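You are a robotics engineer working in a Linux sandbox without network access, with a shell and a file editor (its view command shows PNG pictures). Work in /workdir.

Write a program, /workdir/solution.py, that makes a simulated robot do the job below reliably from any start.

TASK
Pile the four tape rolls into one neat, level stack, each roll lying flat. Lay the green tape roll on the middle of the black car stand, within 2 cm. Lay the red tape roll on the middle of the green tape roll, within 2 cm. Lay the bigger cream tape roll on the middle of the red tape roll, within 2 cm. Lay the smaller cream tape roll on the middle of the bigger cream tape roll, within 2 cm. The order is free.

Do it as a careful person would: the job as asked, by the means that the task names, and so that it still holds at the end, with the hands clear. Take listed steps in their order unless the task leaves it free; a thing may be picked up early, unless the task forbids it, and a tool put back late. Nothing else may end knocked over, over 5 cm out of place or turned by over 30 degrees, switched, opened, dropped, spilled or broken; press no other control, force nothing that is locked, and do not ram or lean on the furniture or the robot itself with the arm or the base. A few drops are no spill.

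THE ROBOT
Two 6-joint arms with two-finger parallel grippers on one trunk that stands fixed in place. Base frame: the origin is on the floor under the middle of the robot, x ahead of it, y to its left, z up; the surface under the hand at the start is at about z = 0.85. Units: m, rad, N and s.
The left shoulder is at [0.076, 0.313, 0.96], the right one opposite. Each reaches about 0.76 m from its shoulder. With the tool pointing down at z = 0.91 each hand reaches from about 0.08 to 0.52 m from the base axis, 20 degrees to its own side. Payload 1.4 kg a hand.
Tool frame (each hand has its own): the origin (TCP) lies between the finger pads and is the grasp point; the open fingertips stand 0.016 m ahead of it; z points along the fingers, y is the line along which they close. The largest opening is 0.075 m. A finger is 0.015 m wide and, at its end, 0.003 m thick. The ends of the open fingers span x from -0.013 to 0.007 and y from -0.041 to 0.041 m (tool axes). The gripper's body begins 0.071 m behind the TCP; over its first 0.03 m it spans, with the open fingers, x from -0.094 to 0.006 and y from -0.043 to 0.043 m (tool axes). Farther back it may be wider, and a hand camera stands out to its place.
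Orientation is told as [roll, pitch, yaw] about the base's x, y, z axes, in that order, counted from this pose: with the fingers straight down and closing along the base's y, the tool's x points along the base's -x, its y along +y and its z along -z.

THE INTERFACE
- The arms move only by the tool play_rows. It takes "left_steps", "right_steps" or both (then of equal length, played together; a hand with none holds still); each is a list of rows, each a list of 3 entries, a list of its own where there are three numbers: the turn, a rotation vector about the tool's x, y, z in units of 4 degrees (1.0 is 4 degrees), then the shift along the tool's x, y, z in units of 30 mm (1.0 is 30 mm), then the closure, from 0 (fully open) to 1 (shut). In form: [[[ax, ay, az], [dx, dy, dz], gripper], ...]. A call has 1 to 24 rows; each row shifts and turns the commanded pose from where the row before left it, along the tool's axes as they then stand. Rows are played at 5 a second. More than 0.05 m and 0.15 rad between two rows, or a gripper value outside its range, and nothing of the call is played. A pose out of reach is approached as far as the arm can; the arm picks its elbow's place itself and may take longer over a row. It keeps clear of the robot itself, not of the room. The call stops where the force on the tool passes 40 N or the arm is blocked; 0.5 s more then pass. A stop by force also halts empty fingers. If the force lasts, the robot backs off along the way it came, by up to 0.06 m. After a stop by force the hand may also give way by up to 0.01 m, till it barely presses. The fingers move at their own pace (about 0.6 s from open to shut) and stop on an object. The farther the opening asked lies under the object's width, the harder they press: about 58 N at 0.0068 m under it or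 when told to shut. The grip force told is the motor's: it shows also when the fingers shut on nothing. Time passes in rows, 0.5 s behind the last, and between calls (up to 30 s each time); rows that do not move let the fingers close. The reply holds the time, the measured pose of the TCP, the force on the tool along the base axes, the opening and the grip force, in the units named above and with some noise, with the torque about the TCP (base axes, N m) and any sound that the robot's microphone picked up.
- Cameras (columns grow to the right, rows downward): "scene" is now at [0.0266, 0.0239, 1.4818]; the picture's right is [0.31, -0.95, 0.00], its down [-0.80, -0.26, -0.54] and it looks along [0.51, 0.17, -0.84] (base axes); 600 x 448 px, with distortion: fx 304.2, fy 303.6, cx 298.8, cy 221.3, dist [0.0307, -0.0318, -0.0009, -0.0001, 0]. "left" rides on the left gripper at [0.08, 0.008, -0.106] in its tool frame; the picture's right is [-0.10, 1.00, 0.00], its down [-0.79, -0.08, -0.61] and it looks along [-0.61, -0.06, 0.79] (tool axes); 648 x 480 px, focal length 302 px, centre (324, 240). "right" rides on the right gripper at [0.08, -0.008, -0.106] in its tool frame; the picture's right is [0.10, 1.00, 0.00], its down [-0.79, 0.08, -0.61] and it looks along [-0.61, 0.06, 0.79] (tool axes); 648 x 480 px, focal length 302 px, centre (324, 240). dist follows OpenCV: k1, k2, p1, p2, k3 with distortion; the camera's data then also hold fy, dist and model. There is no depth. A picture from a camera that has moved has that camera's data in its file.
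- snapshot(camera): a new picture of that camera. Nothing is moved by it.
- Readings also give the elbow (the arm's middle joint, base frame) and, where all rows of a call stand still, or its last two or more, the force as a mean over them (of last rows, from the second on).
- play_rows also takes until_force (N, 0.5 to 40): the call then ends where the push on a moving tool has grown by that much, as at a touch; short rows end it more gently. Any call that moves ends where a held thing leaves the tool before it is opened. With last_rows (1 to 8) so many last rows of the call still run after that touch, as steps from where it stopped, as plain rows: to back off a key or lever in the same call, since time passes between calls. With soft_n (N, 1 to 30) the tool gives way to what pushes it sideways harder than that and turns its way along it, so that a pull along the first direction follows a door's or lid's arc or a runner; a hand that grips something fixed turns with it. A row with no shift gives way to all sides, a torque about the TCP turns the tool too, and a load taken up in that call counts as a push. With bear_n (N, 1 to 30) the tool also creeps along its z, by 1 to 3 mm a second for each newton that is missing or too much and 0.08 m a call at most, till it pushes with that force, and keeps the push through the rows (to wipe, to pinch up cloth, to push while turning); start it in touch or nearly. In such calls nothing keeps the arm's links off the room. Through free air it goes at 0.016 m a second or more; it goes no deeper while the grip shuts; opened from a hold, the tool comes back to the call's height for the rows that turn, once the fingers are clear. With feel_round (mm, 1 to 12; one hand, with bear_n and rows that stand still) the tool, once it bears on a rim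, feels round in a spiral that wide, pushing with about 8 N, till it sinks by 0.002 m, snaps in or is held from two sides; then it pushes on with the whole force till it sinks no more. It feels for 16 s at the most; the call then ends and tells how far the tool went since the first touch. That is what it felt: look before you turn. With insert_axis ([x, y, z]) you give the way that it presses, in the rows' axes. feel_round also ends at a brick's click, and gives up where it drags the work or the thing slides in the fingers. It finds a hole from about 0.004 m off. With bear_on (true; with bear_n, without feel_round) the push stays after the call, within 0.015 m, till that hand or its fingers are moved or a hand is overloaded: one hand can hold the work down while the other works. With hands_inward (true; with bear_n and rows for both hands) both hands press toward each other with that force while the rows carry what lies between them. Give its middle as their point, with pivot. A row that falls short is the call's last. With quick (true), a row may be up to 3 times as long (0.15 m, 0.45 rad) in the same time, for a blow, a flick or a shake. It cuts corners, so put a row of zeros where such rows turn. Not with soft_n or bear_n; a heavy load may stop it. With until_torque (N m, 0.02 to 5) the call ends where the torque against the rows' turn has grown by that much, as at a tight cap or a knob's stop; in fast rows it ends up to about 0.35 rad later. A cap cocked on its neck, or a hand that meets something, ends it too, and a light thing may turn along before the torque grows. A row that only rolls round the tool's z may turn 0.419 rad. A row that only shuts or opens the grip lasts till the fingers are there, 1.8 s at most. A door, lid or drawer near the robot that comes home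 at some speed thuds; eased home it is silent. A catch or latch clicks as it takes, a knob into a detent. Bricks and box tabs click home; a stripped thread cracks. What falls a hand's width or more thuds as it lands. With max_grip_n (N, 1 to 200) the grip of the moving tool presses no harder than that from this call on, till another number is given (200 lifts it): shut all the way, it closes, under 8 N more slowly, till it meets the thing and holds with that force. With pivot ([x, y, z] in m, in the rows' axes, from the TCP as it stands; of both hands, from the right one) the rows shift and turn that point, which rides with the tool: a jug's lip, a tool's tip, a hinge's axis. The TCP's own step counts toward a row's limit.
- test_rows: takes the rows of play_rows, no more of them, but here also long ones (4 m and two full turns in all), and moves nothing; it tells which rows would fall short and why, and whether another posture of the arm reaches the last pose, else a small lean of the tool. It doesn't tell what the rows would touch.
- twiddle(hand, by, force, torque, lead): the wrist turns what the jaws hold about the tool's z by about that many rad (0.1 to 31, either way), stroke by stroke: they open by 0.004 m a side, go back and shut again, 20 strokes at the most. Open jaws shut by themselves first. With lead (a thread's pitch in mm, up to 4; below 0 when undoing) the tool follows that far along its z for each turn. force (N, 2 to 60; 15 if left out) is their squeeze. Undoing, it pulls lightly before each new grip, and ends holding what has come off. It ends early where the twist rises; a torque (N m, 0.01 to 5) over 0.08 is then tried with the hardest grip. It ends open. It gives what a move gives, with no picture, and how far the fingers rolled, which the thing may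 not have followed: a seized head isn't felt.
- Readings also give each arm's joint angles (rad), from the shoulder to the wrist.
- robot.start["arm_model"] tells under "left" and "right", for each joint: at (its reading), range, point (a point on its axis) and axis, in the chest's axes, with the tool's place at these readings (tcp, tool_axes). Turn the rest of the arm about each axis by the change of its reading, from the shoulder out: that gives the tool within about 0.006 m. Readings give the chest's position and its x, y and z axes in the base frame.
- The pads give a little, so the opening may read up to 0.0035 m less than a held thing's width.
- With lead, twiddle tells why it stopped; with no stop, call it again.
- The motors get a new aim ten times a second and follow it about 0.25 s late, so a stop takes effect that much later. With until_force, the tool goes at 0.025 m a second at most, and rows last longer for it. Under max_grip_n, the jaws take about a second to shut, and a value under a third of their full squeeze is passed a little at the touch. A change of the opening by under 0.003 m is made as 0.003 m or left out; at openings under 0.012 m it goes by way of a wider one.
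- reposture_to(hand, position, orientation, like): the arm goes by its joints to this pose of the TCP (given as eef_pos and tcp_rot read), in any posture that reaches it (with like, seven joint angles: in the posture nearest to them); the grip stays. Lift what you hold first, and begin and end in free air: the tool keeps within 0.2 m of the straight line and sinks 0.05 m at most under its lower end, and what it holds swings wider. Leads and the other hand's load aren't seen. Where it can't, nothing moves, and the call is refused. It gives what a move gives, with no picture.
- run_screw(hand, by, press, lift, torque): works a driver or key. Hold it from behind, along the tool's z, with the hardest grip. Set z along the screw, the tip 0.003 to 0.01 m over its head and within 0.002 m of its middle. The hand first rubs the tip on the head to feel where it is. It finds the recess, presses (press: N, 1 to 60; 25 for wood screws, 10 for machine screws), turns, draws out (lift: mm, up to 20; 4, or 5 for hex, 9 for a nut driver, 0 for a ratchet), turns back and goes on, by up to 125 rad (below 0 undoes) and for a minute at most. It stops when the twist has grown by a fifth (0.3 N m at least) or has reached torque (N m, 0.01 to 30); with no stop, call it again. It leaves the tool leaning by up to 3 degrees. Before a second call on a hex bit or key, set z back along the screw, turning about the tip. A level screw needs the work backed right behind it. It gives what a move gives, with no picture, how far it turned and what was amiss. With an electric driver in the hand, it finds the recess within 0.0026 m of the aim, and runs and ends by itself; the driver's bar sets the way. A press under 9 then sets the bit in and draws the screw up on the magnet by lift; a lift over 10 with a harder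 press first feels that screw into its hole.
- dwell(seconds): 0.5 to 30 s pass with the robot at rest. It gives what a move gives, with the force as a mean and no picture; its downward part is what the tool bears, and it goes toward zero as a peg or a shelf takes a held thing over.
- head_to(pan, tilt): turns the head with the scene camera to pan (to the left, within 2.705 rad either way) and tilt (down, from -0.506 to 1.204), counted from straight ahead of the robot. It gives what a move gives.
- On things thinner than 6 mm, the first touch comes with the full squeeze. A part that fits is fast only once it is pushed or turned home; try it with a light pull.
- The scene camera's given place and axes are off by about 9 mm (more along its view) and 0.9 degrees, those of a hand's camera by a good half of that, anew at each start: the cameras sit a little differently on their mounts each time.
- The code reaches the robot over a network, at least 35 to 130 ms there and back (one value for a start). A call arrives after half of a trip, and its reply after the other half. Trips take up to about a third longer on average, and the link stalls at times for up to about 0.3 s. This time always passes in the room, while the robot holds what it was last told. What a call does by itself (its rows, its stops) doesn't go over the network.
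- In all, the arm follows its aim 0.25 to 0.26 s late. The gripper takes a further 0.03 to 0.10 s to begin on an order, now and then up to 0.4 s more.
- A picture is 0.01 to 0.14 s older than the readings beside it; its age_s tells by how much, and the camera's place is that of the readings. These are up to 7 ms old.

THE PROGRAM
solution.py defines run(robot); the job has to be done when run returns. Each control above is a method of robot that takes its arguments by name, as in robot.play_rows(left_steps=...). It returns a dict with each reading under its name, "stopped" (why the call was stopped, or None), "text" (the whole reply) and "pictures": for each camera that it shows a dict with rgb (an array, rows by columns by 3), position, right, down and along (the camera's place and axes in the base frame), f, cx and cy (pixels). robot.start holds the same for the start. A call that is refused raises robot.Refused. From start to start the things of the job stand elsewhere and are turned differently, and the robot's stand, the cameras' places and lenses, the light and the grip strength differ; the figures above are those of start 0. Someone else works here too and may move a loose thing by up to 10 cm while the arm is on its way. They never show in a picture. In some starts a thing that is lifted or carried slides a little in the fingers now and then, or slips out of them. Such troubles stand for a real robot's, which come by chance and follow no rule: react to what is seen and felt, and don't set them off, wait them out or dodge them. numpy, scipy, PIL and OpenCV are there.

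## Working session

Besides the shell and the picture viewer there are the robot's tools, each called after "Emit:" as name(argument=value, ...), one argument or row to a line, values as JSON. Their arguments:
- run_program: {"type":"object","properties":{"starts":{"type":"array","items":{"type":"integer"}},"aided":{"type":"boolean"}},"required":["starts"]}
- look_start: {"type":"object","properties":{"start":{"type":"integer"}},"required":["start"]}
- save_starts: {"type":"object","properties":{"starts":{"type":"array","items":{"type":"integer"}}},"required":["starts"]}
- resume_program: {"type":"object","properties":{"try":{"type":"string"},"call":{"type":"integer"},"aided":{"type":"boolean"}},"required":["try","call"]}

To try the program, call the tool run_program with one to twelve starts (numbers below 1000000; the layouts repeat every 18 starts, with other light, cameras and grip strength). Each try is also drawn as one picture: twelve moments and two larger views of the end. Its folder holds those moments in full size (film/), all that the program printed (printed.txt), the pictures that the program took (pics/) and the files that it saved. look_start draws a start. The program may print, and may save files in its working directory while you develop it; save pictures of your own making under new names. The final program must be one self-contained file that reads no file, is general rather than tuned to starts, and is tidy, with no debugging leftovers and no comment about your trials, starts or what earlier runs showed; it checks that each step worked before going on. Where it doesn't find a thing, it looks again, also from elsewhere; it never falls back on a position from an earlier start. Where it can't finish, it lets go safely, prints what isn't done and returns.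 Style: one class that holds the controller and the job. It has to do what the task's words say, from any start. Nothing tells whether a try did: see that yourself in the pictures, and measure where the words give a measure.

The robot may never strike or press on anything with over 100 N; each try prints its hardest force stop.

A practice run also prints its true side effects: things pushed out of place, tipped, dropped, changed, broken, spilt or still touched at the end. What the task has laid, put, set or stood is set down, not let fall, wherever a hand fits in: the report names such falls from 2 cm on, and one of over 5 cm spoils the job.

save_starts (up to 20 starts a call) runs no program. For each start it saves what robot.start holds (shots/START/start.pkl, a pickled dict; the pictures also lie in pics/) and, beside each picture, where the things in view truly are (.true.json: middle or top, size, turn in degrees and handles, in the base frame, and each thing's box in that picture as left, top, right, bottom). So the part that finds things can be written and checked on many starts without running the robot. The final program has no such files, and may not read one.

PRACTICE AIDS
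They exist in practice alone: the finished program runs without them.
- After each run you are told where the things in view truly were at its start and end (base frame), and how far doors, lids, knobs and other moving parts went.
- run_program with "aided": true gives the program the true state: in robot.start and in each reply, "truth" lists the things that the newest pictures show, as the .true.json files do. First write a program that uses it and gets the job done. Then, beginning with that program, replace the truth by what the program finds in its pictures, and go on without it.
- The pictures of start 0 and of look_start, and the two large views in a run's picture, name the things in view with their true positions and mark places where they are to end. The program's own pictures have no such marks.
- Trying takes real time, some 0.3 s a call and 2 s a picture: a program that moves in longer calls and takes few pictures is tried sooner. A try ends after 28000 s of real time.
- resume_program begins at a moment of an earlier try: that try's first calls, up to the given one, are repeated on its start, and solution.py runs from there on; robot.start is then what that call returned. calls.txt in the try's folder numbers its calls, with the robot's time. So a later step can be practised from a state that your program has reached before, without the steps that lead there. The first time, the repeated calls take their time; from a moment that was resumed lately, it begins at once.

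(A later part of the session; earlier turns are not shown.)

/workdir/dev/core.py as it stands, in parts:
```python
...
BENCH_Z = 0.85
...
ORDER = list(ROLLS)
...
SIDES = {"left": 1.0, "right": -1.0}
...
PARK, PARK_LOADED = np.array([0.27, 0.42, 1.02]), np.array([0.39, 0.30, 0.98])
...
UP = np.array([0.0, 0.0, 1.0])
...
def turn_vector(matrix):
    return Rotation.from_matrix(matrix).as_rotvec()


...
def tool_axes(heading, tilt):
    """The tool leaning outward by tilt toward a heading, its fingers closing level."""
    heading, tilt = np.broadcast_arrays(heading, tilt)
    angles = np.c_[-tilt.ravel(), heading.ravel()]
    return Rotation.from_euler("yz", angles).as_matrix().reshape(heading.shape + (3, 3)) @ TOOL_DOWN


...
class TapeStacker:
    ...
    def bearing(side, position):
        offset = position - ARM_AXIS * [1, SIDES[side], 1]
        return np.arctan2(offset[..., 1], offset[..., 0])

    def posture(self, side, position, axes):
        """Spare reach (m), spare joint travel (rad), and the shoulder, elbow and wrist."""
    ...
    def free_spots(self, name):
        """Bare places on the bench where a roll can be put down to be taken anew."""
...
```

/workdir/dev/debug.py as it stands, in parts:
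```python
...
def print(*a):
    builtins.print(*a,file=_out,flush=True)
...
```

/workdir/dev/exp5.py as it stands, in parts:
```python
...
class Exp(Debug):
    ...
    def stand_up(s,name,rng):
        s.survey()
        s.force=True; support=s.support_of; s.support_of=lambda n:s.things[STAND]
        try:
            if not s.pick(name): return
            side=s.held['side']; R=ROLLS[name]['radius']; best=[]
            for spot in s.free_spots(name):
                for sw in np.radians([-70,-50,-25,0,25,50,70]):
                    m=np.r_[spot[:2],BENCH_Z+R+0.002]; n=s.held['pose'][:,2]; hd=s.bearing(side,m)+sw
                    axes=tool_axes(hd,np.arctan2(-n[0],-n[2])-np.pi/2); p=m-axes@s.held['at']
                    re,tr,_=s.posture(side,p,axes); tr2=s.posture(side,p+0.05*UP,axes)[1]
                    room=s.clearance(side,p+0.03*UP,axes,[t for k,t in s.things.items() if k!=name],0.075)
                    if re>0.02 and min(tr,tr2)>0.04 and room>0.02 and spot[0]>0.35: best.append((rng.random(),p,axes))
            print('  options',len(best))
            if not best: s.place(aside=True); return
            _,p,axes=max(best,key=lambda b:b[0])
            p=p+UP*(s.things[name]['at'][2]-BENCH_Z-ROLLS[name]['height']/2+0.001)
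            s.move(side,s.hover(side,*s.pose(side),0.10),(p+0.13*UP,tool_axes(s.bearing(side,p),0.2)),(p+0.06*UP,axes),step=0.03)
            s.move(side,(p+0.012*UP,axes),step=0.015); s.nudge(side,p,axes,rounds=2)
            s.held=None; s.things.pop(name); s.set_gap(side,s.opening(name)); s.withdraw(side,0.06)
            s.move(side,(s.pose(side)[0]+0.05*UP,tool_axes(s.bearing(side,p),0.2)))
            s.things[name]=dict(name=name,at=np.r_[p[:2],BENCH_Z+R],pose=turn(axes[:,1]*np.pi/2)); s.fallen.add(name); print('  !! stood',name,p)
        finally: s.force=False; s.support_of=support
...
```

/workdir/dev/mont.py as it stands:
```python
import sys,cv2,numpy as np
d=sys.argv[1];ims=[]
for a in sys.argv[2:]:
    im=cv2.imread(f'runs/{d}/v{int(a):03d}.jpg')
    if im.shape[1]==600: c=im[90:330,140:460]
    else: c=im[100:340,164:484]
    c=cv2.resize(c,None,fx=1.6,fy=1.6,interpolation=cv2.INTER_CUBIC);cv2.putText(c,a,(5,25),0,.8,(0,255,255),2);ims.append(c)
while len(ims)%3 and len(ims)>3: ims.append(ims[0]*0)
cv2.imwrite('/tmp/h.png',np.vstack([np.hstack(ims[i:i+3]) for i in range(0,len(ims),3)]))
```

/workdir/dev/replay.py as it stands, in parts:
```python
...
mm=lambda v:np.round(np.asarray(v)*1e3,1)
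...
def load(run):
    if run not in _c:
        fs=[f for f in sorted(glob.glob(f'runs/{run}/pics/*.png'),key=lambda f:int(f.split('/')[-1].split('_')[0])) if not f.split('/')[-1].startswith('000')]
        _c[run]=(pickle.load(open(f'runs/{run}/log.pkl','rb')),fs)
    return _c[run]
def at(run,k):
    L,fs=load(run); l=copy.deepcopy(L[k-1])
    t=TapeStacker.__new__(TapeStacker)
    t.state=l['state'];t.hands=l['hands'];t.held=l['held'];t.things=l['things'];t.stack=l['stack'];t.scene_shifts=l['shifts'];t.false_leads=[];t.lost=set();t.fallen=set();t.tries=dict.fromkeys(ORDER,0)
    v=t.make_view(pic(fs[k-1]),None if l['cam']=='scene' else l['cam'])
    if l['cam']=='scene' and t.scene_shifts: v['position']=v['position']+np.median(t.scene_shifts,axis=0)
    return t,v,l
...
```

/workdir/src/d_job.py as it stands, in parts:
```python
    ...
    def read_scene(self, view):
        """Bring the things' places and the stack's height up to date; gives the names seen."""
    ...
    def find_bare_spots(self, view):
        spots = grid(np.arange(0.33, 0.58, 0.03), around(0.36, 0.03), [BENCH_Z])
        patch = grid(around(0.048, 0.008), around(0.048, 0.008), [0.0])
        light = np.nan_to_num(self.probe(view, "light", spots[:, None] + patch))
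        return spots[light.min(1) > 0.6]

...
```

```bash
cd /workdir && grep -B6 -A8 "Looking again" runs/016_start37/out.txt | cut -c1-230; cat > dev/t14.py <<'E'
exec(open('dev/replay.py').read())
t,v,l=at('016_start36',1); t.read_scene(v); t.bare_spots=t.find_bare_spots(v); name=ORDER[0]
for sw in (70,80,90,100,110,120,130,140):
    n=0
    for spot in t.free_spots(name):
        m=np.r_[spot[:2],BENCH_Z+0.033]
        for sg in (-1,1):
            axes=tool_axes(t.bearing('left',m)+sg*np.radians(sw),np.radians(-42)); re,tr,_=t.posture('left',m,axes); tr2=t.posture('left',m+0.05*UP,axes)[1]
            n+= re>0.02 and min(tr,tr2)>0.04
    print(sw,n)
E
python3 dev/t14.py
```

```text
  gap 0.054 -> 0.0556 0.1
 #62 call 267 t=422 left tcp [0.337  0.3444 0.9476] F [2.1, 1.1, 2.0] gap 0.0556
    small cream roll: [0.3674 0.3597 0.8533] d [ 3.5  8.5 -3.1] sl 0 sup 0.98 shown 1.00 sc 1.09 lean [-0.6 -0.4  1.1] mount [  8.2   1.2 -12.2]
  plan small cream roll left tilt 37 swing 0
    nudge 3 err [1.3 0.3 1.4] spare 284 F [0.4, -0.5, 2.0]
 #63 call 272 t=429 left tcp [0.3642 0.3588 0.8869] F [0.4, -0.5, 2.0] gap 0.0556
Looking again: the small cream roll is not where it was.
 #64 call 275 t=433 scene [('i', 0.405, -0.111, 0.911), ('c', 0.4, -0.109, 0.876), ('i', 0.401, -0.112, 0.93), ('m', 0.402, -0.112, 0.954), ('l', 0.348, 0.273, 0.856)]
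    scene 3 car s [ 0.404 -0.109  0.902] 0.99/0.93 | green [ 0.409 -0.112  0.911] 0.00/0.00 | red r [ 0.405 -0.113  0.93 ] 0.00/0.00 | big c [ 0.405 -0.113  0.954] 0.00/0.00 | small [0.351 0.266 0.856] 0.45/0.93
  plan small cream roll left tilt 37 swing 0
  gap 0.054 -> 0.0556 0.1
 #65 call 278 t=439 left tcp [0.3248 0.2679 0.9479] F [2.4, -0.6, 2.5] gap 0.0556
    small cream roll: [0.3528 0.2721 0.8533] d [ 1.5  5.9 -3.2] sl 0 sup 1.00 shown 1.00 sc 1.16 lean [-1.  -0.5  1.4] mount [  8.3   1.1 -12.4]
  plan small cream roll left tilt 37 swing 0
    nudge 3 err [ 3.2 -0.6  3.6] spare 296 F [3.9, -0.7, 1.0]
70 0
80 8
90 30
100 38
110 46
120 52
130 18
140 0
```

```bash
cd /workdir && sed -i 's/\[-70,-50,-25,0,25,50,70\]/[-125,-110,-90,90,110,125]/' dev/exp5.py && cat dev/core.py dev/debug.py dev/exp5.py > solution.py && python3 -m py_compile solution.py && echo ok
```

```text
ok
```

Emit:
run_program(
  starts=[40,41,44],
  aided=true,
)

```text
start 40: the program ran to its end; ended at 790 s after 305 calls; force stops 0; side effects: none; picture: runs/017_start40/film.png
truly, at the start (base frame, m): insulating tape middle [0.462, 0.159, 0.859], turned 50.0 degrees; car stand middle [0.462, -0.018, 0.876], turned 117.0 degrees; insulating tape middle [0.573, 0.205, 0.859], turned 77.0 degrees; masking tape roll middle [0.707, 0.125, 0.864], turned -22.0 degrees; lining tape roll middle [0.689, -0.095, 0.856], turned -161.0 degrees; M3 by 10 screw middle [0.613, -0.235, 0.852], turned 40.0 degrees; front left wheel middle [0.737, -0.352, 0.88], turned to -0.0 degrees (shut 0.0, open 360.0); steering knuckle middle [0.742, -0.347, 0.881], turned to 0.0 degrees (shut 0.0, open 16.0); suspension arm middle [0.764, -0.328, 0.874], turned to -0.0 degrees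 (shut 0.0, open 7.0); servo lead middle [0.771, -0.413, 0.861], turned to -0.0 degrees (shut 0.0, open 50.0); suspension arm middle [0.805, -0.279, 0.874], turned to -0.0 degrees (shut 0.0, open 7.0); steering knuckle middle [0.818, -0.253, 0.881], turned to 0.0 degrees (shut 0.0, open 16.0); front right wheel middle [0.823, -0.248, 0.88], turned to 0.0 degrees (shut 0.0, open 360.0); M3 by 12 screw middle [0.705, -0.001, 0.852], turned -15.0 degrees; M3 by 8 screw middle [0.686, 0.028, 0.852], turned 70.0 degrees; pickup wheel middle [0.793, -0.094, 0.878], turned to -0.0 degrees (shut 0.0, open 360.0)
truly, at the end (base frame, m): insulating tape middle [0.462, -0.022, 0.911], turned -91.0 degrees; car stand middle [0.462, -0.018, 0.876], turned 117.0 degrees; insulating tape middle [0.464, -0.021, 0.93], turned -34.0 degrees; masking tape roll middle [0.385, 0.271, 0.87], turned -5.0 degrees; lining tape roll middle [0.548, -0.217, 0.863], turned -13.0 degrees; spare wheel middle [0.615, 0.535, 0.863], turned -50.0 degrees; spare shock absorber middle [0.654, 0.438, 0.856], turned -78.0 degrees; spare wheel middle [0.6, 0.625, 0.863], turned -90.0 degrees
truly, parts that move: front left wheel turns from 0 (shut) to 360 (open) degrees: -0 at the start, -0 to -0 on the way, -0 at the end; steering knuckle turns from 0 (shut) to 16 (open) degrees: 0 at the start, 0 to 0 on the way, 0 at the end; suspension arm turns from 0 (shut) to 7 (open) degrees: -0 at the start, -0 to -0 on the way, -0 at the end; servo lead turns from 0 (shut) to 50 (open) degrees: -0 at the start, -0 to -0 on the way, -0 at the end; suspension arm turns from 0 (shut) to 7 (open) degrees: -0 at the start, -0 to -0 on the way, -0 at the end; steering knuckle turns from 0 (shut) to 16 (open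) degrees: 0 at the start, 0 to 0 on the way, 0 at the end; front right wheel turns from 0 (shut) to 360 (open) degrees: 0 at the start, 0 to 0 on the way, 0 at the end; pickup wheel turns from 0 (shut) to 360 (open) degrees: -0 at the start, -0 to -0 on the way, -0 at the end

start 41: the program ran to its end; ended at 1078 s after 680 calls; force stops 0; side effects: tape roll was dropped, not set down; picture: runs/017_start41/film.png
truly, at the start (base frame, m): insulating tape middle [0.381, 0.04, 0.859], turned 130.0 degrees; car stand middle [0.378, -0.099, 0.876], turned 79.0 degrees; insulating tape middle [0.598, 0.076, 0.859], turned 172.0 degrees; masking tape roll middle [0.636, -0.102, 0.864], turned 112.0 degrees; lining tape roll middle [0.643, -0.173, 0.856], turned 72.0 degrees; used cable tie middle [0.631, 0.314, 0.852], turned -70.0 degrees; spare wheel middle [0.615, 0.485, 0.863], turned -50.0 degrees; spare shock absorber middle [0.654, 0.388, 0.856], turned -78.0 degrees; used cable tie middle [0.661, 0.302, 0.852], turned -20.0 degrees; spare wheel middle [0.6, 0.575, 0.863], turned -90.0 degrees; spare shock absorber middle [0.713, 0.341, 0.856], turned -23.0 degrees; spare wheel middle [0.695, 0.45, 0.863], turned 30.0 degrees
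truly, at the end (base frame, m): insulating tape middle [0.534, 0.304, 0.859], turned 41.0 degrees; car stand middle [0.378, -0.099, 0.876], turned 79.0 degrees; insulating tape middle [0.44, 0.094, 0.881], turned 121.0 degrees; masking tape roll middle [0.419, -0.328, 0.87], turned -150.0 degrees; lining tape roll middle [0.452, -0.049, 0.856], turned 79.0 degrees; spare wheel middle [0.615, 0.485, 0.863], turned -50.0 degrees; spare wheel middle [0.6, 0.575, 0.863], turned -90.0 degrees; spare shock absorber middle [0.654, 0.388, 0.856], turned -78.0 degrees; used cable tie middle [0.631, 0.314, 0.852], turned -70.0 degrees; spare wheel middle [0.695, 0.45, 0.863], turned 30.0 degrees; used cable tie middle [0.661, 0.302, 0.852], turned -20.0 degrees; spare wheel middle [0.688, 0.555, 0.863], turned -10.0 degrees
truly, parts that move: bench scale tare button slides from 0 (shut) to 2 (open) mm: -0 at the start, -0 to -0 on the way, -0 at the end; pickup wheel turns from 0 (shut) to 360 (open) degrees: -0 at the start, -0 to -0 on the way, -0 at the end; pickup wheel turns from 0 (shut) to 360 (open) degrees: -0 at the start, -0 to -0 on the way, -0 at the end; pickup wheel turns from 0 (shut) to 360 (open) degrees: -0 at the start, -0 to -0 on the way, -0 at the end; front right wheel turns from 0 (shut) to 360 (open) degrees: 0 at the start, 0 to 0 on the way, 0 at the end; suspension arm turns from 0 (shut) to 7 (open) degrees: -0 at the start, -0 to -0 on the way, -0 at the end; suspension arm turns from 0 (shut) to 7 (open) degrees: -0 at the start, -0 to -0 on the way, -0 at the end; front left wheel turns from 0 (shut) to 360 (open) degrees: -0 at the start, -0 to -0 on the way, -0 at the end

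start 44: the program ran to its end; ended at 1399 s after 497 calls; force stops 0; side effects: none; picture: runs/017_start44/film.png
truly, at the start (base frame, m): insulating tape middle [0.401, 0.208, 0.859], turned 129.0 degrees; car stand middle [0.341, -0.052, 0.876], turned 126.0 degrees; insulating tape middle [0.544, 0.236, 0.859], turned -10.0 degrees; masking tape roll middle [0.623, 0.169, 0.864], turned 44.0 degrees; lining tape roll middle [0.553, 0.078, 0.856], turned 81.0 degrees; front left wheel middle [0.687, -0.302, 0.88], turned to -0.0 degrees (shut 0.0, open 360.0); suspension arm middle [0.714, -0.278, 0.874], turned to -0.0 degrees (shut 0.0, open 7.0); front right wheel middle [0.773, -0.198, 0.88], turned to 0.0 degrees (shut 0.0, open 360.0); spare wheel middle [0.565, 0.585, 0.863], turned -50.0 degrees; rally car chassis middle [0.803, -0.31, 0.911], turned -39.0 degrees; spare wheel middle [0.55, 0.675, 0.863], turned -90.0 degrees; used cable tie middle [0.581, 0.414, 0.852], turned -70.0 degrees; battery pack middle [0.823, -0.285, 0.871], turned 141.0 degrees; rally car shell middle [0.752, -0.493, 0.89], turned -27.0 degrees; spare shock absorber middle [0.604, 0.488, 0.856], turned -78.0 degrees; pickup wheel middle [0.743, -0.044, 0.878], turned to -0.0 degrees (shut 0.0, open 360.0)
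truly, at the end (base frame, m): insulating tape middle [0.393, -0.003, 0.862], turned 147.0 degrees; car stand middle [0.341, -0.052, 0.876], turned 126.0 degrees; insulating tape middle [0.426, 0.244, 0.88], turned -169.0 degrees; masking tape roll middle [0.47, 0.189, 0.87], turned -16.0 degrees; lining tape roll middle [0.505, 0.035, 0.863], turned -177.0 degrees; used cable tie middle [0.581, 0.414, 0.852], turned -70.0 degrees; spare shock absorber middle [0.604, 0.488, 0.856], turned -78.0 degrees; M3 by 10 screw middle [0.563, -0.185, 0.852], turned 40.0 degrees; spare shock absorber middle [0.663, 0.441, 0.856], turned -23.0 degrees; spare wheel middle [0.645, 0.55, 0.863], turned 30.0 degrees; M3 by 8 screw middle [0.576, -0.168, 0.852], turned -70.0 degrees
truly, parts that move: front left wheel turns from 0 (shut) to 360 (open) degrees: -0 at the start, -0 to -0 on the way, -0 at the end; suspension arm turns from 0 (shut) to 7 (open) degrees: -0 at the start, -0 to -0 on the way, -0 at the end; front right wheel turns from 0 (shut) to 360 (open) degrees: 0 at the start, 0 to 0 on the way, 0 at the end; pickup wheel turns from 0 (shut) to 360 (open) degrees: -0 at the start, -0 to -0 on the way, -0 at the end; pickup wheel turns from 0 (shut) to 360 (open) degrees: -0 at the start, -0 to -0 on the way, -0 at the end; pickup wheel turns from 0 (shut) to 360 (open) degrees: -0 at the start, -0 to -0 on the way, -0 at the end; steering knuckle turns from 0 (shut) to 16 (open) degrees: 0 at the start, 0 to 0 on the way, 0 at the end; suspension arm turns from 0 (shut) to 7 (open) degrees: -0 at the start, -0 to -0 on the way, -0 at the end
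```

```bash
cd /workdir; for d in runs/017_start*; do echo $d; grep -B8 "job begins" $d/out.txt | grep " scene \[" | cut -c1-220; awk '/^ #/{k=$1} /options|stood|job begins|topple|Looking|Trouble|hand search|Not done|four rolls|lies on/{print k, substr($0,1,110)}' $d/out.txt | head -42; done
```

```text
runs/017_start40
 #23 call 116 t=262 scene [('i', 0.479, 0.237, 0.881), ('c', 0.462, -0.018, 0.876), ('i', 0.413, 0.133, 0.881), ('m', 0.385, 0.271, 0.87), ('l', 0.548, -0.217, 0.863)]
#5   options 151
#5   !! stood green roll [0.4739 0.2337 0.8896]
#10   options 61
#10   !! stood red roll [0.4121 0.1159 0.8883]
#17   options 49
#17   !! stood big cream roll [0.3903 0.2733 0.8809]
#22   options 223
#22   !! stood small cream roll [ 0.5378 -0.2199  0.8746]
#29   !! job begins
#31   !! topple left green roll [ 0.67  0.74 -0.  ]
#46 The green roll lies on the car stand, 4 mm off its middle.
#48   !! topple left red roll [0.89 0.47 0.  ]
#64 The red roll lies on the green roll, 3 mm off its middle.
#67   !! hand search big cream roll
#74 Looking again: the big cream roll is not where it was.
#76 Looking again: the big cream roll is not where it was.
#79   !! hand search big cream roll
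#85 Not done: aborted
runs/017_start41
#5   options 336
#5   !! stood green roll [0.5037 0.2622 0.8954]
#10   options 211
#10   !! stood red roll [0.445  0.0559 0.9115]
#17   options 167
#17   !! stood big cream roll [ 0.4149 -0.3206  0.8978]
#23   options 58
#23   !! stood small cream roll [ 0.5118 -0.041   0.8839]
#30   !! job begins
#32   !! topple left green roll [ 0.62  0.79 -0.01]
#46 Looking again: the fingers don't get round the green roll.
#56 Looking again: the fingers don't get round the green roll.
#66 Looking again: the fingers don't get round the green roll.
#76 Looking again: the fingers don't get round the green roll.
#86 Looking again: the fingers don't get round the green roll.
#96 Looking again: the fingers don't get round the green roll.
#106 Looking again: the fingers don't get round the green roll.
#116 Looking again: the fingers don't get round the green roll.
#126 Looking again: the fingers don't get round the green roll.
#136 Looking again: the fingers don't get round the green roll.
#146 Looking again: the fingers don't get round the green roll.
#156 Looking again: the fingers don't get round the green roll.
#166 Looking again: the fingers don't get round the green roll.
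#166 Not done: laying the green roll, the red roll, the big cream roll, the small cream roll.
runs/017_start44
 #25 call 135 t=311 scene [('i', 0.393, -0.003, 0.862), ('c', 0.341, -0.052, 0.876), ('i', 0.426, 0.244, 0.88), ('m', 0.47, 0.189, 0.87), ('l', 0.505, 0.035, 0.863)]
#5   options 137
#5   !! stood green roll [ 0.5107 -0.0486  0.8876]
#11   options 249
#11   !! stood red roll [0.418  0.2499 0.8894]
#18   options 74
#18   !! stood big cream roll [0.4776 0.1713 0.8786]
#24   options 58
#24   !! stood small cream roll [0.509  0.0413 0.8736]
#31   !! job begins
#33 Looking again: the green roll is not where it was.
#35 Looking again: the green roll is not where it was.
#38   !! hand search green roll
#44 Looking again: the green roll is not where it was.
#47   !! hand search green roll
#53 Looking again: the green roll is not where it was.
#56   !! hand search green roll
#62 Looking again: the green roll is not where it was.
#65   !! hand search green roll
#71 Looking again: the green roll is not where it was.
#74   !! hand search green roll
#80 Looking again: the green roll is not where it was.
#83   !! hand search green roll
#89 Looking again: the green roll is not where it was.
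#92   !! hand search green roll
#98 Looking again: the green roll is not where it was.
#101   !! hand search green roll
#107 Looking again: the green roll is not where it was.
#110   !! hand search green roll
#117 Looking again: the green roll is not where it was.
#121 Looking again: the green roll is not where it was.
#125 Looking again: the green roll is not where it was.
#128   !! hand search green roll
#134 Looking again: the green roll is not where it was.
#134 Not done: laying the green roll, the red roll, the big cream roll, the small cream roll.
```

```bash
cd /workdir && awk '/^ #37 /,/^ #47 /' runs/017_start41/out.txt | cut -c1-200; grep mount runs/017_start41/out.txt | head -4 | cut -c1-170;  python3 dev/mont.py 017_start41 38 42 46
```

```text
 #37 call 174 t=370 scene [('i', 0.531, 0.302, 0.859), ('c', 0.378, -0.099, 0.876), ('i', 0.44, 0.094, 0.881), ('m', 0.419, -0.328, 0.87), ('l', 0.452, -0.049, 0.856)]
    scene 0 car s [ 0.386 -0.108  0.902] 0.84/0.98 | green [0.533 0.292 0.859] 0.80/0.93 | red r [0.445 0.085 0.881] 0.60/0.80 | big c [ 0.43  -0.336  0.871] 0.55/0.77 | small [ 0.459 -0.057  0.856] 0
  plan green roll left tilt 24 swing -0
  gap 0.075 -> 0.0749 0.1
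 #38 call 177 t=388 left tcp [0.511  0.2979 0.9519] F [-4.8, 0.7, -1.8] gap 0.0749
    green roll: [0.5319 0.3007 0.8615] d [-1.   8.3  2. ] sl 0 sup 0.96 shown 1.00 sc 1.00 lean [ 0.3  3.4 -0.3] mount [-2.5 -1.8  2.7]
  plan green roll left tilt 24 swing -0
    nudge 3 err [6.6 4.7 7.7] spare 90 F [3.8, -1.2, 1.5]
 #39 call 182 t=394 left tcp [0.5357 0.3051 0.9058] F [3.8, -1.2, 1.5] gap 0.0749
    green roll: [0.5328 0.3036 0.8628] d [0.9 3.  1.3] sl 0 sup 0.97 shown 1.00 sc 1.00 lean [ 0.4  3.2 -0.4] 
    nudge 3 err [5.8 3.6 6.4] spare 90 F [1.4, -0.6, 1.0]
 #40 call 186 t=397 left tcp [0.5352 0.3072 0.9057] F [1.4, -0.6, 1.0] gap 0.0749
    green roll: [0.5323 0.304  0.8628] d [-0.5  0.3  0. ] sl 0 sup 0.95 shown 1.00 sc 1.00 lean [ 0.5  3.2 -0.4] 
    nudge 3 err [6.2 3.4 6.4] spare 90 F [3.4, -0.6, 0.1]
 #41 call 190 t=400 left tcp [0.5352 0.3073 0.9057] F [3.4, -0.6, 0.1] gap 0.0749
    green roll: [0.5324 0.3039 0.8628] d [ 0. -0.  0.] sl 0 sup 0.94 shown 1.00 sc 1.00 lean [ 0.5  3.2 -0.4] 
    nudge 3 err [6.4 4.4 6.4] spare 90 F [2.3, -0.9, 0.5]
 #42 call 194 t=403 left tcp [0.5354 0.3081 0.9058] F [2.3, -0.9, 0.5] gap 0.0749
    green roll: [0.5325 0.3039 0.8628] d [ 0.2 -0.   0. ] sl 0 sup 0.95 shown 1.00 sc 1.00 lean [ 0.5  3.1 -0.4] 
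    nudge 3 err [ 8.8  5.4 16.1] spare 97 F [-0.8, -1.4, 1.4]
 #43 call 198 t=407 left tcp [0.5384 0.3095 0.8905] F [-0.8, -1.4, 1.4] gap 0.0749
    green roll: [0.5324 0.3044 0.8625] d [-0.1  0.4 -0.3] sl 0 sup 0.96 shown 1.00 sc 1.00 lean [ 0.5  3.1 -0.5] 
    nudge 3 err [ 8.8  5.1 16.2] spare 97 F [0.0, 0.0, 1.8]
 #44 call 202 t=410 left tcp [0.5383 0.3096 0.8902] F [0.0, 0.0, 1.8] gap 0.0749
    green roll: [0.5325 0.3043 0.8625] d [ 0.1 -0.1  0. ] sl 0 sup 0.96 shown 1.00 sc 1.00 lean [ 0.6  3.  -0.5] 
    nudge 3 err [ 8.3  5.  13.9] spare 98 F [-2.9, -0.1, 0.3]
 #45 call 206 t=414 left tcp [0.5379 0.3092 0.888 ] F [-2.9, -0.1, 0.3] gap 0.0749
    green roll: [0.5326 0.3036 0.8625] d [ 0.1 -0.6 -0.1] sl 0 sup 0.95 shown 1.00 sc 1.00 lean [ 0.5  3.  -0.5] 
    nudge 3 err [ 8.1  5.3 13.9] spare 98 F [0.2, -0.7, 1.1]
 #46 call 210 t=417 left tcp [0.5379 0.3086 0.8879] F [0.2, -0.7, 1.1] gap 0.0749
    green roll: [0.5326 0.3031 0.8625] d [ 0.  -0.5  0.1] sl 0 sup 0.95 shown 1.00 sc 1.00 lean [ 0.5  3.  -0.4] 
Looking again: the fingers don't get round the green roll.
 #47 call 213 t=422 scene [('i', 0.531, 0.303, 0.859), ('c', 0.378, -0.099, 0.876), ('i', 0.44, 0.094, 0.881), ('m', 0.419, -0.328, 0.87), ('l', 0.452, -0.049, 0.856)]
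    green roll: [0.3795 0.0317 0.8659] d [ 4.3 -8.9  6.4] sl 0 sup 0.97 shown 1.00 sc 0.90 lean [ 0.1  3.2 -0.2] mount [-2.6 -1.5  3.9]
    red roll: [0.5982 0.0705 0.8664] d [ 7.7 -8.8  7. ] sl 0 sup 0.98 shown 1.00 sc 0.92 lean [ 0.3  3.3 -0.3] mount [-2.6 -1.5  3.9]
    big cream roll: [ 0.6366 -0.095   0.8764] d [ 4.7  2.8 12.4] sl 0 sup 1.00 shown 1.00 sc 1.00 lean [ 1.1  4.9 -1.2] mount [ 3.1  2.3 -1.8]
    small cream roll: [ 0.6447 -0.168   0.8683] d [ 4.7  0.5 11.8] sl 0 sup 0.99 shown 1.00 sc 1.22 lean [ 1.1  5.  -1.2] mount [ 3.1  2.3 -1.8]
```

View /tmp/h.png

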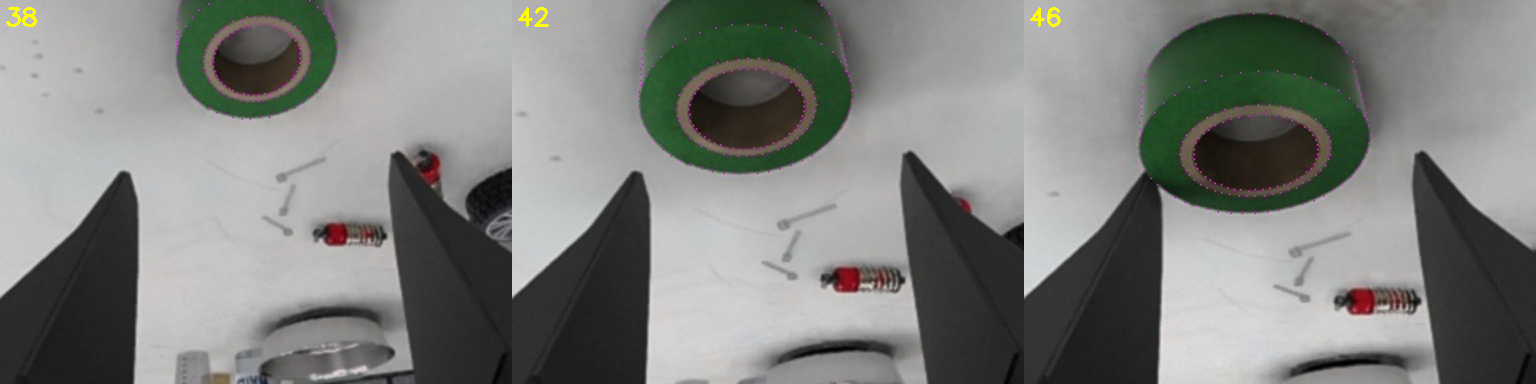

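```bash
cd /workdir && grep -n "^   !!" runs/017_start41/out.txt | head -5 | cut -c1-250; cat > dev/t15.py <<'E'
exec(open('dev/replay.py').read())
P=pickle.load(open(f'runs/{sys.argv[1]}/plays.pkl','rb'))
for p in P:
    side,n,a0,r0,aims,r1,F,q0,q1,call,held=p
    if side==sys.argv[2] and int(sys.argv[3])<=call<=int(sys.argv[4]) and n>5:
        e=r1[0]-aims[-1][0]; print(call,n,aims[-1][0].round(3),'err',mm(e),'rot',np.degrees(turn_vector(r1[1]@aims[-1][1].T)).round(1),np.round(q1,2))
E
python3 dev/t15.py 017_start41 left 0 180
```

```text
38:   !! 51 left hand out of reach, approached as far as the arm can: row 16 (row 16: joint 4 at its end (1 is at the shoulder); short by 0.002 m and 0.052 rad)
88:   !! 117 right hand out of reach, approached as far as the arm can: row 17 (row 17: joint 4 at its end (1 is at the shoulder); short by 0.003 m and 0.052 rad)
89:   !! 119 right hand out of reach, approached as far as the arm can: row 7 (row 7: joint 4 at its end (1 is at the shoulder); short by 0.004 m and 0.07 rad)
90:   !! 121 right hand out of reach, approached as far as the arm can: row 8 (row 8: joint 4 at its end (1 is at the shoulder); short by 0.004 m and 0.07 rad)
91:   !! 123 right hand out of reach, approached as far as the arm can: row 11 (row 11: joint 4 at its end (1 is at the shoulder); short by 0.003 m and 0.052 rad)
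1 8 [0.27 0.42 1.02] err [0.4 2.  0.3] rot [-0.1  0.6 -0.1] [-0.52 -0.16  0.    1.8   1.25  1.57 -0.  ]
7 17 [0.351 0.06  0.945] err [-3.2  4.  -3.3] rot [0.6 0.7 0.7] [ 0.69 -0.12  0.    2.27  0.16  1.58  0.01]
10 7 [0.374 0.038 0.895] err [ 1.2 -0.   3.6] rot [-0.2 -0.4  0.3] [ 0.7   0.08  0.    2.31 -0.14  1.58 -0.  ]
14 8 [0.374 0.038 0.872] err [ 0.8 -1.1  3.5] rot [-0.3 -0.1  0.1] [ 0.7   0.14  0.    2.36 -0.24  1.57 -0.  ]
23 77 [0.504 0.262 0.955] err [-1.7 -0.9 -8.5] rot [-1.2  0.3  1.9] [ 0.39  0.44  0.    1.68  0.82  2.19 -1.9 ]
24 6 [0.504 0.262 0.907] err [-0.2 -2.5  2.8] rot [-1.8 -1.1  1.6] [ 0.39  0.48  0.    1.78  0.66  2.19 -1.9 ]
28 6 [0.501 0.262 0.949] err [-3.3  0.5 -8.1] rot [-0.3  0.3  1.4] [ 0.39  0.43  0.    1.7   0.81  2.19 -1.87]
30 28 [0.498 0.263 0.991] err [-0.9 -2.2 -5.3] rot [-0.4  0.1  1.1] [0.09 0.63 0.   0.96 1.3  1.58 0.02]
31 13 [0.27 0.42 1.02] err [-2.4 -6.1 -5.4] rot [-0.6 -0.8  1.5] [-0.51 -0.26  0.    1.9   1.17  1.57  0.04]
36 16 [0.562 0.091 0.945] err [2.1 5.5 3.3] rot [-0.8 -0.4  2.1] [0.39 0.46 0.   1.61 0.17 1.59 0.02]
39 7 [0.59  0.07  0.894] err [ 6.6  2.4 10.6] rot [-1.1 -1.4  1.9] [0.41 0.66 0.   1.49 0.08 1.59 0.02]
43 8 [0.592 0.076 0.87 ] err [ 6.  -2.5 12.7] rot [-1.3 -1.4  1.6] [0.4  0.69 0.   1.52 0.01 1.59 0.02]
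47 6 [0.593 0.076 0.916] err [-0.7  0.3 -9.1] rot [-0.2  0.8  0.9] [0.4  0.65 0.   1.48 0.13 1.6  0.03]
51 124 [0.445 0.056 0.972] err [-7.7  6.4 49.4] rot [-42.4  -3.2  75.9] [ 0.64  0.72  0.    0.67  1.5   1.66 -0.42]
52 22 [0.445 0.056 0.924] err [-11.5   8.9 -10.6] rot [1.8 2.6 0.1] [ 0.82  0.64  0.    1.39  1.12  2.03 -1.67]
56 7 [0.44  0.058 0.969] err [ -8.8   8.3 -12.4] rot [ 2.4  2.1 -0.3] [ 0.82  0.61  0.    1.27  1.28  2.03 -1.68]
58 43 [0.431 0.067 1.006] err [ -9.7   8.  -12.1] rot [ 4.   1.9 -5.9] [ 0.58  0.66  0.    0.88  1.42  1.6  -0.1 ]
59 19 [0.27 0.42 1.02] err [22.3 16.1 13.7] rot [ 3.2  1.9 -5.2] [-0.49 -0.12  0.    1.71  1.23  1.62 -0.08]
133 9 [0.44 0.3  1.07] err [11.7  4.8  5.3] rot [ 3.4  0.8 -4.5] [ 0.01  0.36  0.    1.02  1.38  1.61 -0.09]
135 11 [0.438 0.101 1.07 ] err [-3.9  5.1 -3.1] rot [ 3.1  0.7 -4.6] [ 0.49  0.53  0.    0.79  1.46  1.59 -0.09]
137 12 [0.28 0.1  1.07] err [-2.  16.8 -1.4] rot [ 3.7  1.4 -4.7] [ 0.72 -0.04  0.    1.51  1.34  1.57 -0.12]
139 16 [0.27 0.42 1.02] err [20.  15.7 13.4] rot [ 2.6  1.4 -5.7] [-0.5  -0.13  0.    1.72  1.23  1.6  -0.1 ]
149 10 [0.481 0.262 0.968] err [2.7 6.6 3. ] rot [ 3.4  1.6 -4.2] [ 0.09  0.35  0.    1.47  0.88  1.6  -0.09]
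169 7 [0.514 0.268 0.934] err [ 3.7  1.7 -0.3] rot [ 3.3  1.5 -4.9] [ 0.08  0.45  0.    1.49  0.72  1.58 -0.1 ]
170 7 [0.511 0.28  0.91 ] err [6.1 3.7 4.5] rot [ 3.2  0.7 -4.8] [ 0.05  0.5   0.    1.48  0.73  1.58 -0.12]
172 6 [0.527 0.291 0.979] err [ 8.7 -0.4  6.1] rot [ 3.   0.4 -4.6] [ 0.04  0.55  0.    1.12  1.01  1.59 -0.22]
173 11 [0.27 0.42 1.02] err [24.9 19.4 13.8] rot [ 3.7  1.1 -5.2] [-0.49 -0.11  0.    1.71  1.21  1.62 -0.09]
176 11 [0.505 0.293 0.946] err [6.4 5.  6. ] rot [ 3.3  1.4 -4.2] [ 0.02  0.45  0.    1.4   0.84  1.6  -0.09]
```

```bash
cd /workdir && cat > dev/t16.py <<'E'
exec(open('dev/replay.py').read())
P=pickle.load(open(f'runs/{sys.argv[1]}/plays.pkl','rb'))
side=sys.argv[2];call=int(sys.argv[3])
P=[p for p in P if p[0]==side]
i=[j for j,p in enumerate(P) if p[9]==call][0]; p=P[i]; r1=p[5]
d=[(np.linalg.norm(a[0]-r1[0])*1e3,np.degrees(np.linalg.norm(turn_vector(a[1]@r1[1].T)))) for a in p[4]]
k=int(np.argmin([x[1] for x in d])); print('rows',p[1],'nearest row',k+1,'in call',k%24+1,np.round(d[max(k-3,0):k+8],1).tolist())
# candidates for the robot's commanded pose, judged by the later errors
for name,c in [('read',r1)]+[(j%24+1,p[4][j]) for j in range(max(k-2,0),min(k+9,p[1]))]:
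    T=c[1]@r1[1].T; E=[]
    for q in P[i+1:i+int(sys.argv[4])]:
        a=q[4][-1]; cp=c[0]+T@(a[0]-r1[0]); ca=T@a[1]
        E.append((np.linalg.norm(cp-q[5][0])*1e3,np.degrees(np.linalg.norm(turn_vector(ca@q[5][1].T)))))
    print(name,np.mean(E,0).round(1))
E
python3 dev/t16.py 017_start41 left 51 25; python3 dev/t16.py 017_start41 right 123 10; grep -h "out of reach" runs/*/out.txt | cut -c1-250 | wc -l;  grep -l "out of reach" runs/*/out.txt; sed -n 38p runs/017_start41/out.txt
```

```text
rows 124 nearest row 63 in call 15 [[9.2, 4.6], [9.0, 4.5], [8.7, 4.2], [7.7, 4.1], [6.0, 8.7], [7.1, 15.3], [9.0, 19.7], [9.2, 20.1], [9.4, 20.5], [9.6, 21.0], [9.8, 21.3]]
read [14.6  5.5]
13 [26.8  7.3]
14 [25.   6.7]
15 [18.9  4.8]
16 [17.1  3.8]
17 [35.4 10.1]
18 [49.  14.5]
19 [50.3 14.9]
20 [51.7 15.4]
21 [53.  15.8]
22 [54.1 16.2]
23 [55.  16.4]
rows 95 nearest row 34 in call 10 [[4.3, 5.1], [4.0, 4.8], [3.5, 4.4], [1.8, 3.1], [4.5, 3.6], [11.1, 9.0], [18.3, 15.3], [25.9, 22.0], [33.8, 29.0], [39.3, 33.8], [39.6, 34.0]]
read [30.5  7.4]
8 [36.6 10.3]
9 [35.9  9.9]
10 [33.4  8.4]
11 [29.3  6.1]
12 [34.5  9.7]
13 [44.8 14.4]
14 [56.8 19.6]
15 [69.5 25.1]
16 [78.4 29.3]
17 [78.9 29.5]
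18 [79.4 29.7]
24
runs/003_start0/out.txt
runs/017_start40/out.txt
runs/017_start41/out.txt
runs/017_start44/out.txt
   !! 51 left hand out of reach, approached as far as the arm can: row 16 (row 16: joint 4 at its end (1 is at the shoulder); short by 0.002 m and 0.052 rad)
```

```bash
cd /workdir && cat > dev/t17.py <<'E'
exec(open('dev/replay.py').read())
for run,side in (('014_start14','left'),('015_start22','left'),('015_start23','right'),('014_start15','left')):
    P=pickle.load(open(f'runs/{run}/plays.pkl','rb')); print(run)
    for p in P:
        if p[0]==side and np.linalg.norm(p[4][-1][0]-PARK*[1,SIDES[side],1])<0.002: print('  ',p[9],mm(p[5][0]-p[4][-1][0]),np.degrees(turn_vector(p[5][1]@p[4][-1][1].T)).round(1))
E
python3 dev/t17.py; awk '/^ #66 /,/^ #77 /' runs/017_start40/out.txt | grep -v "^ #.*left\|^ #.*right" | cut -c1-250; cat dev/raw.py; python3 dev/mont.py 017_start44 32 33 35
```

```text
014_start14
   1 [-1.8 -1.9  3.8] [ 0.2  0.1 -0. ]
   7 [-1.7 -1.6  3.8] [ 0.2  0.1 -0. ]
   53 [-0.8 -1.4 -1.9] [0.2 0.1 0.1]
   55 [-0.7 -1.3 -1.7] [0.2 0.  0.1]
   77 [ 0.7 -1.   0.8] [ 0.2 -0.  -0. ]
   79 [ 0.2 -1.2  1.2] [-0.  -0.3  0.1]
   119 [-0.3 -2.2 -0.9] [ 0.  -0.   0.2]
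   121 [ 0.  -2.1 -0.9] [ 0.  -0.   0.2]
   171 [-0.3 -1.2 -1.8] [ 0.  -0.  -0.1]
015_start22
   1 [1.4 0.2 0.3] [-0.5  0.5 -0.2]
   7 [1.4 0.  0.2] [-0.5  0.5 -0.2]
   23 [ 1.7 -0.4  1.3] [-0.2 -0.5  0.2]
   25 [ 0.6 -0.9  1.6] [-0.3 -0.4  0.2]
   55 [ 0.9 -3.5  4.2] [-0.  -0.8  0.2]
   57 [ 1.  -3.3  4.3] [-0.  -0.8  0.2]
   76 [1.2 0.1 0.6] [ 0.7 -0.2  0.4]
   78 [-0.3  0.5  0.2] [0.3 0.  0.4]
   114 [-3.1  0.2 -0.5] [0.6 0.2 0.2]
   116 [-2.7  0.5 -0.7] [0.3 0.3 0.3]
   145 [-4.8 -1.   3.9] [ 0.3  0.1 -0. ]
   159 [-10.3  -2.7   4.5] [-0.1  0.6 -0.1]
015_start23
   2 [-4.2  3.6 -1.8] [ 0.1  0.7 -0.1]
   6 [-3.9  3.3 -1.4] [ 0.   0.6 -0.1]
   27 [ 1.9 -0.2  0.3] [-0.2  0.  -0. ]
   29 [1.6 0.5 0.5] [-0.  0.  0.]
   68 [-0.7  0.5 -4.6] [-0.   0.8 -0. ]
   95 [-0.2 -0.3 -2.9] [-0.1  0.4 -0.2]
   132 [-1.5  1.1 -1.2] [-0.1  0.2 -0.1]
   134 [-1.3  1.2 -1.1] [-0.1  0.2 -0. ]
   157 [-1.7  1.8 -1.8] [-0.2  0.1  0. ]
   159 [-1.7  1.6 -1.6] [-0.2  0.1  0. ]
   191 [0.6 0.6 0. ] [-0.6  0.3  0.3]
   193 [0.5 0.5 0. ] [-0.4  0.2  0.1]
   215 [ 1.6 -0.3 -2.3] [-0.4  0.7 -0.1]
   217 [ 0.9  0.3 -2.3] [-0.2  0.8 -0.1]
   271 [ 0.   2.2 -2.6] [0.  0.3 0.2]
014_start15
   1 [ 0.5 -0.1  2.9] [ 0.4 -0.2  0.1]
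   7 [ 0.3 -0.1  2.6] [ 0.3 -0.1  0.1]
   40 [-1.3  0.  -0.6] [ 0.  -0.1  0.2]
   42 [-1.2  0.1 -0.5] [ 0.  -0.1  0.2]
   72 [-0.1 -0.1 -1.2] [ 0.1 -0.3  0.2]
   74 [ 0.   0.1 -0.9] [ 0.1 -0.3  0.2]
   110 [-1.3 -1.1 -1.4] [-0.5 -0.3 -0.1]
 #66 call 256 t=540 scene [('i', 0.462, -0.022, 0.911), ('c', 0.462, -0.018, 0.876), ('i', 0.464, -0.021, 0.93), ('m', 0.385, 0.271, 0.87), ('l', 0.548, -0.217, 0.863)]
    scene 2 car s [ 0.46  -0.023  0.902] 1.00/0.96 | green [ 0.461 -0.027  0.912] 0.00/0.00 | red r [ 0.463 -0.027  0.931] 0.00/0.00 | small [ 0.776 -0.423  0.864] 0.34/0.66
 #67 call 259 t=558 scene [('i', 0.462, -0.022, 0.911), ('c', 0.462, -0.018, 0.876), ('i', 0.464, -0.021, 0.93), ('m', 0.385, 0.271, 0.87), ('l', 0.548, -0.217, 0.863)]
    scene 2 car s [ 0.458 -0.022  0.902] 1.00/1.00 | green [ 0.459 -0.026  0.912] 0.00/0.00 | red r [ 0.462 -0.026  0.931] 0.00/0.00 | small [ 0.777 -0.421  0.864] 0.31/0.75
  !! hand search big cream roll
  plan big cream roll left tilt 29 swing -0
  gap 0.068 -> 0.0679 0.0
Looking again: the big cream roll is not where it was.
 #75 call 280 t=642 scene [('i', 0.462, -0.022, 0.911), ('c', 0.462, -0.018, 0.876), ('i', 0.464, -0.021, 0.93), ('m', 0.385, 0.271, 0.87), ('l', 0.548, -0.217, 0.863)]
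    scene 2 car s [ 0.46  -0.023  0.902] 1.00/1.00 | green [ 0.46  -0.027  0.912] 0.00/0.00 | red r [ 0.463 -0.026  0.931] 0.00/0.00 | big c [0.382 0.27  0.871] 0.32/0.79 | small [ 0.778 -0.423  0.864] 0.30/0.69
  plan big cream roll left tilt 29 swing -0
  gap 0.068 -> 0.0679 0.0
Looking again: the big cream roll is not where it was.
 #77 call 285 t=670 scene [('i', 0.462, -0.022, 0.911), ('c', 0.462, -0.018, 0.876), ('i', 0.464, -0.021, 0.93), ('m', 0.385, 0.271, 0.87), ('l', 0.548, -0.217, 0.863)]
# raw.py RUN x0 y0 x1 y1 zoom k...  -> /tmp/h.png : raw crops of the k-th looks
import cv2,glob,numpy as np,sys
d=sys.argv[1];x0,y0,x1,y1=map(int,sys.argv[2:6]);z=float(sys.argv[6])
fs=[f for f in sorted(glob.glob(f'runs/{d}/pics/*.png'),key=lambda f:int(f.split('/')[-1].split('_')[0])) if not f.split('/')[-1].startswith('000')]
ims=[]
for k in sys.argv[7:]:
    im=cv2.imread(fs[int(k)-1])[y0:y1,x0:x1].astype(np.float32)
    im=np.clip(im*220/np.percentile(im,97),0,255).astype(np.uint8)
    im=cv2.resize(im,None,fx=z,fy=z,interpolation=cv2.INTER_CUBIC);cv2.putText(im,k,(5,25),0,.8,(0,255,255),2);ims.append(im)
while len(ims)%3 and len(ims)>3: ims.append(ims[0]*0)
cv2.imwrite('/tmp/h.png',np.vstack([np.hstack(ims[i:i+3]) for i in range(0,len(ims),3)]))
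```

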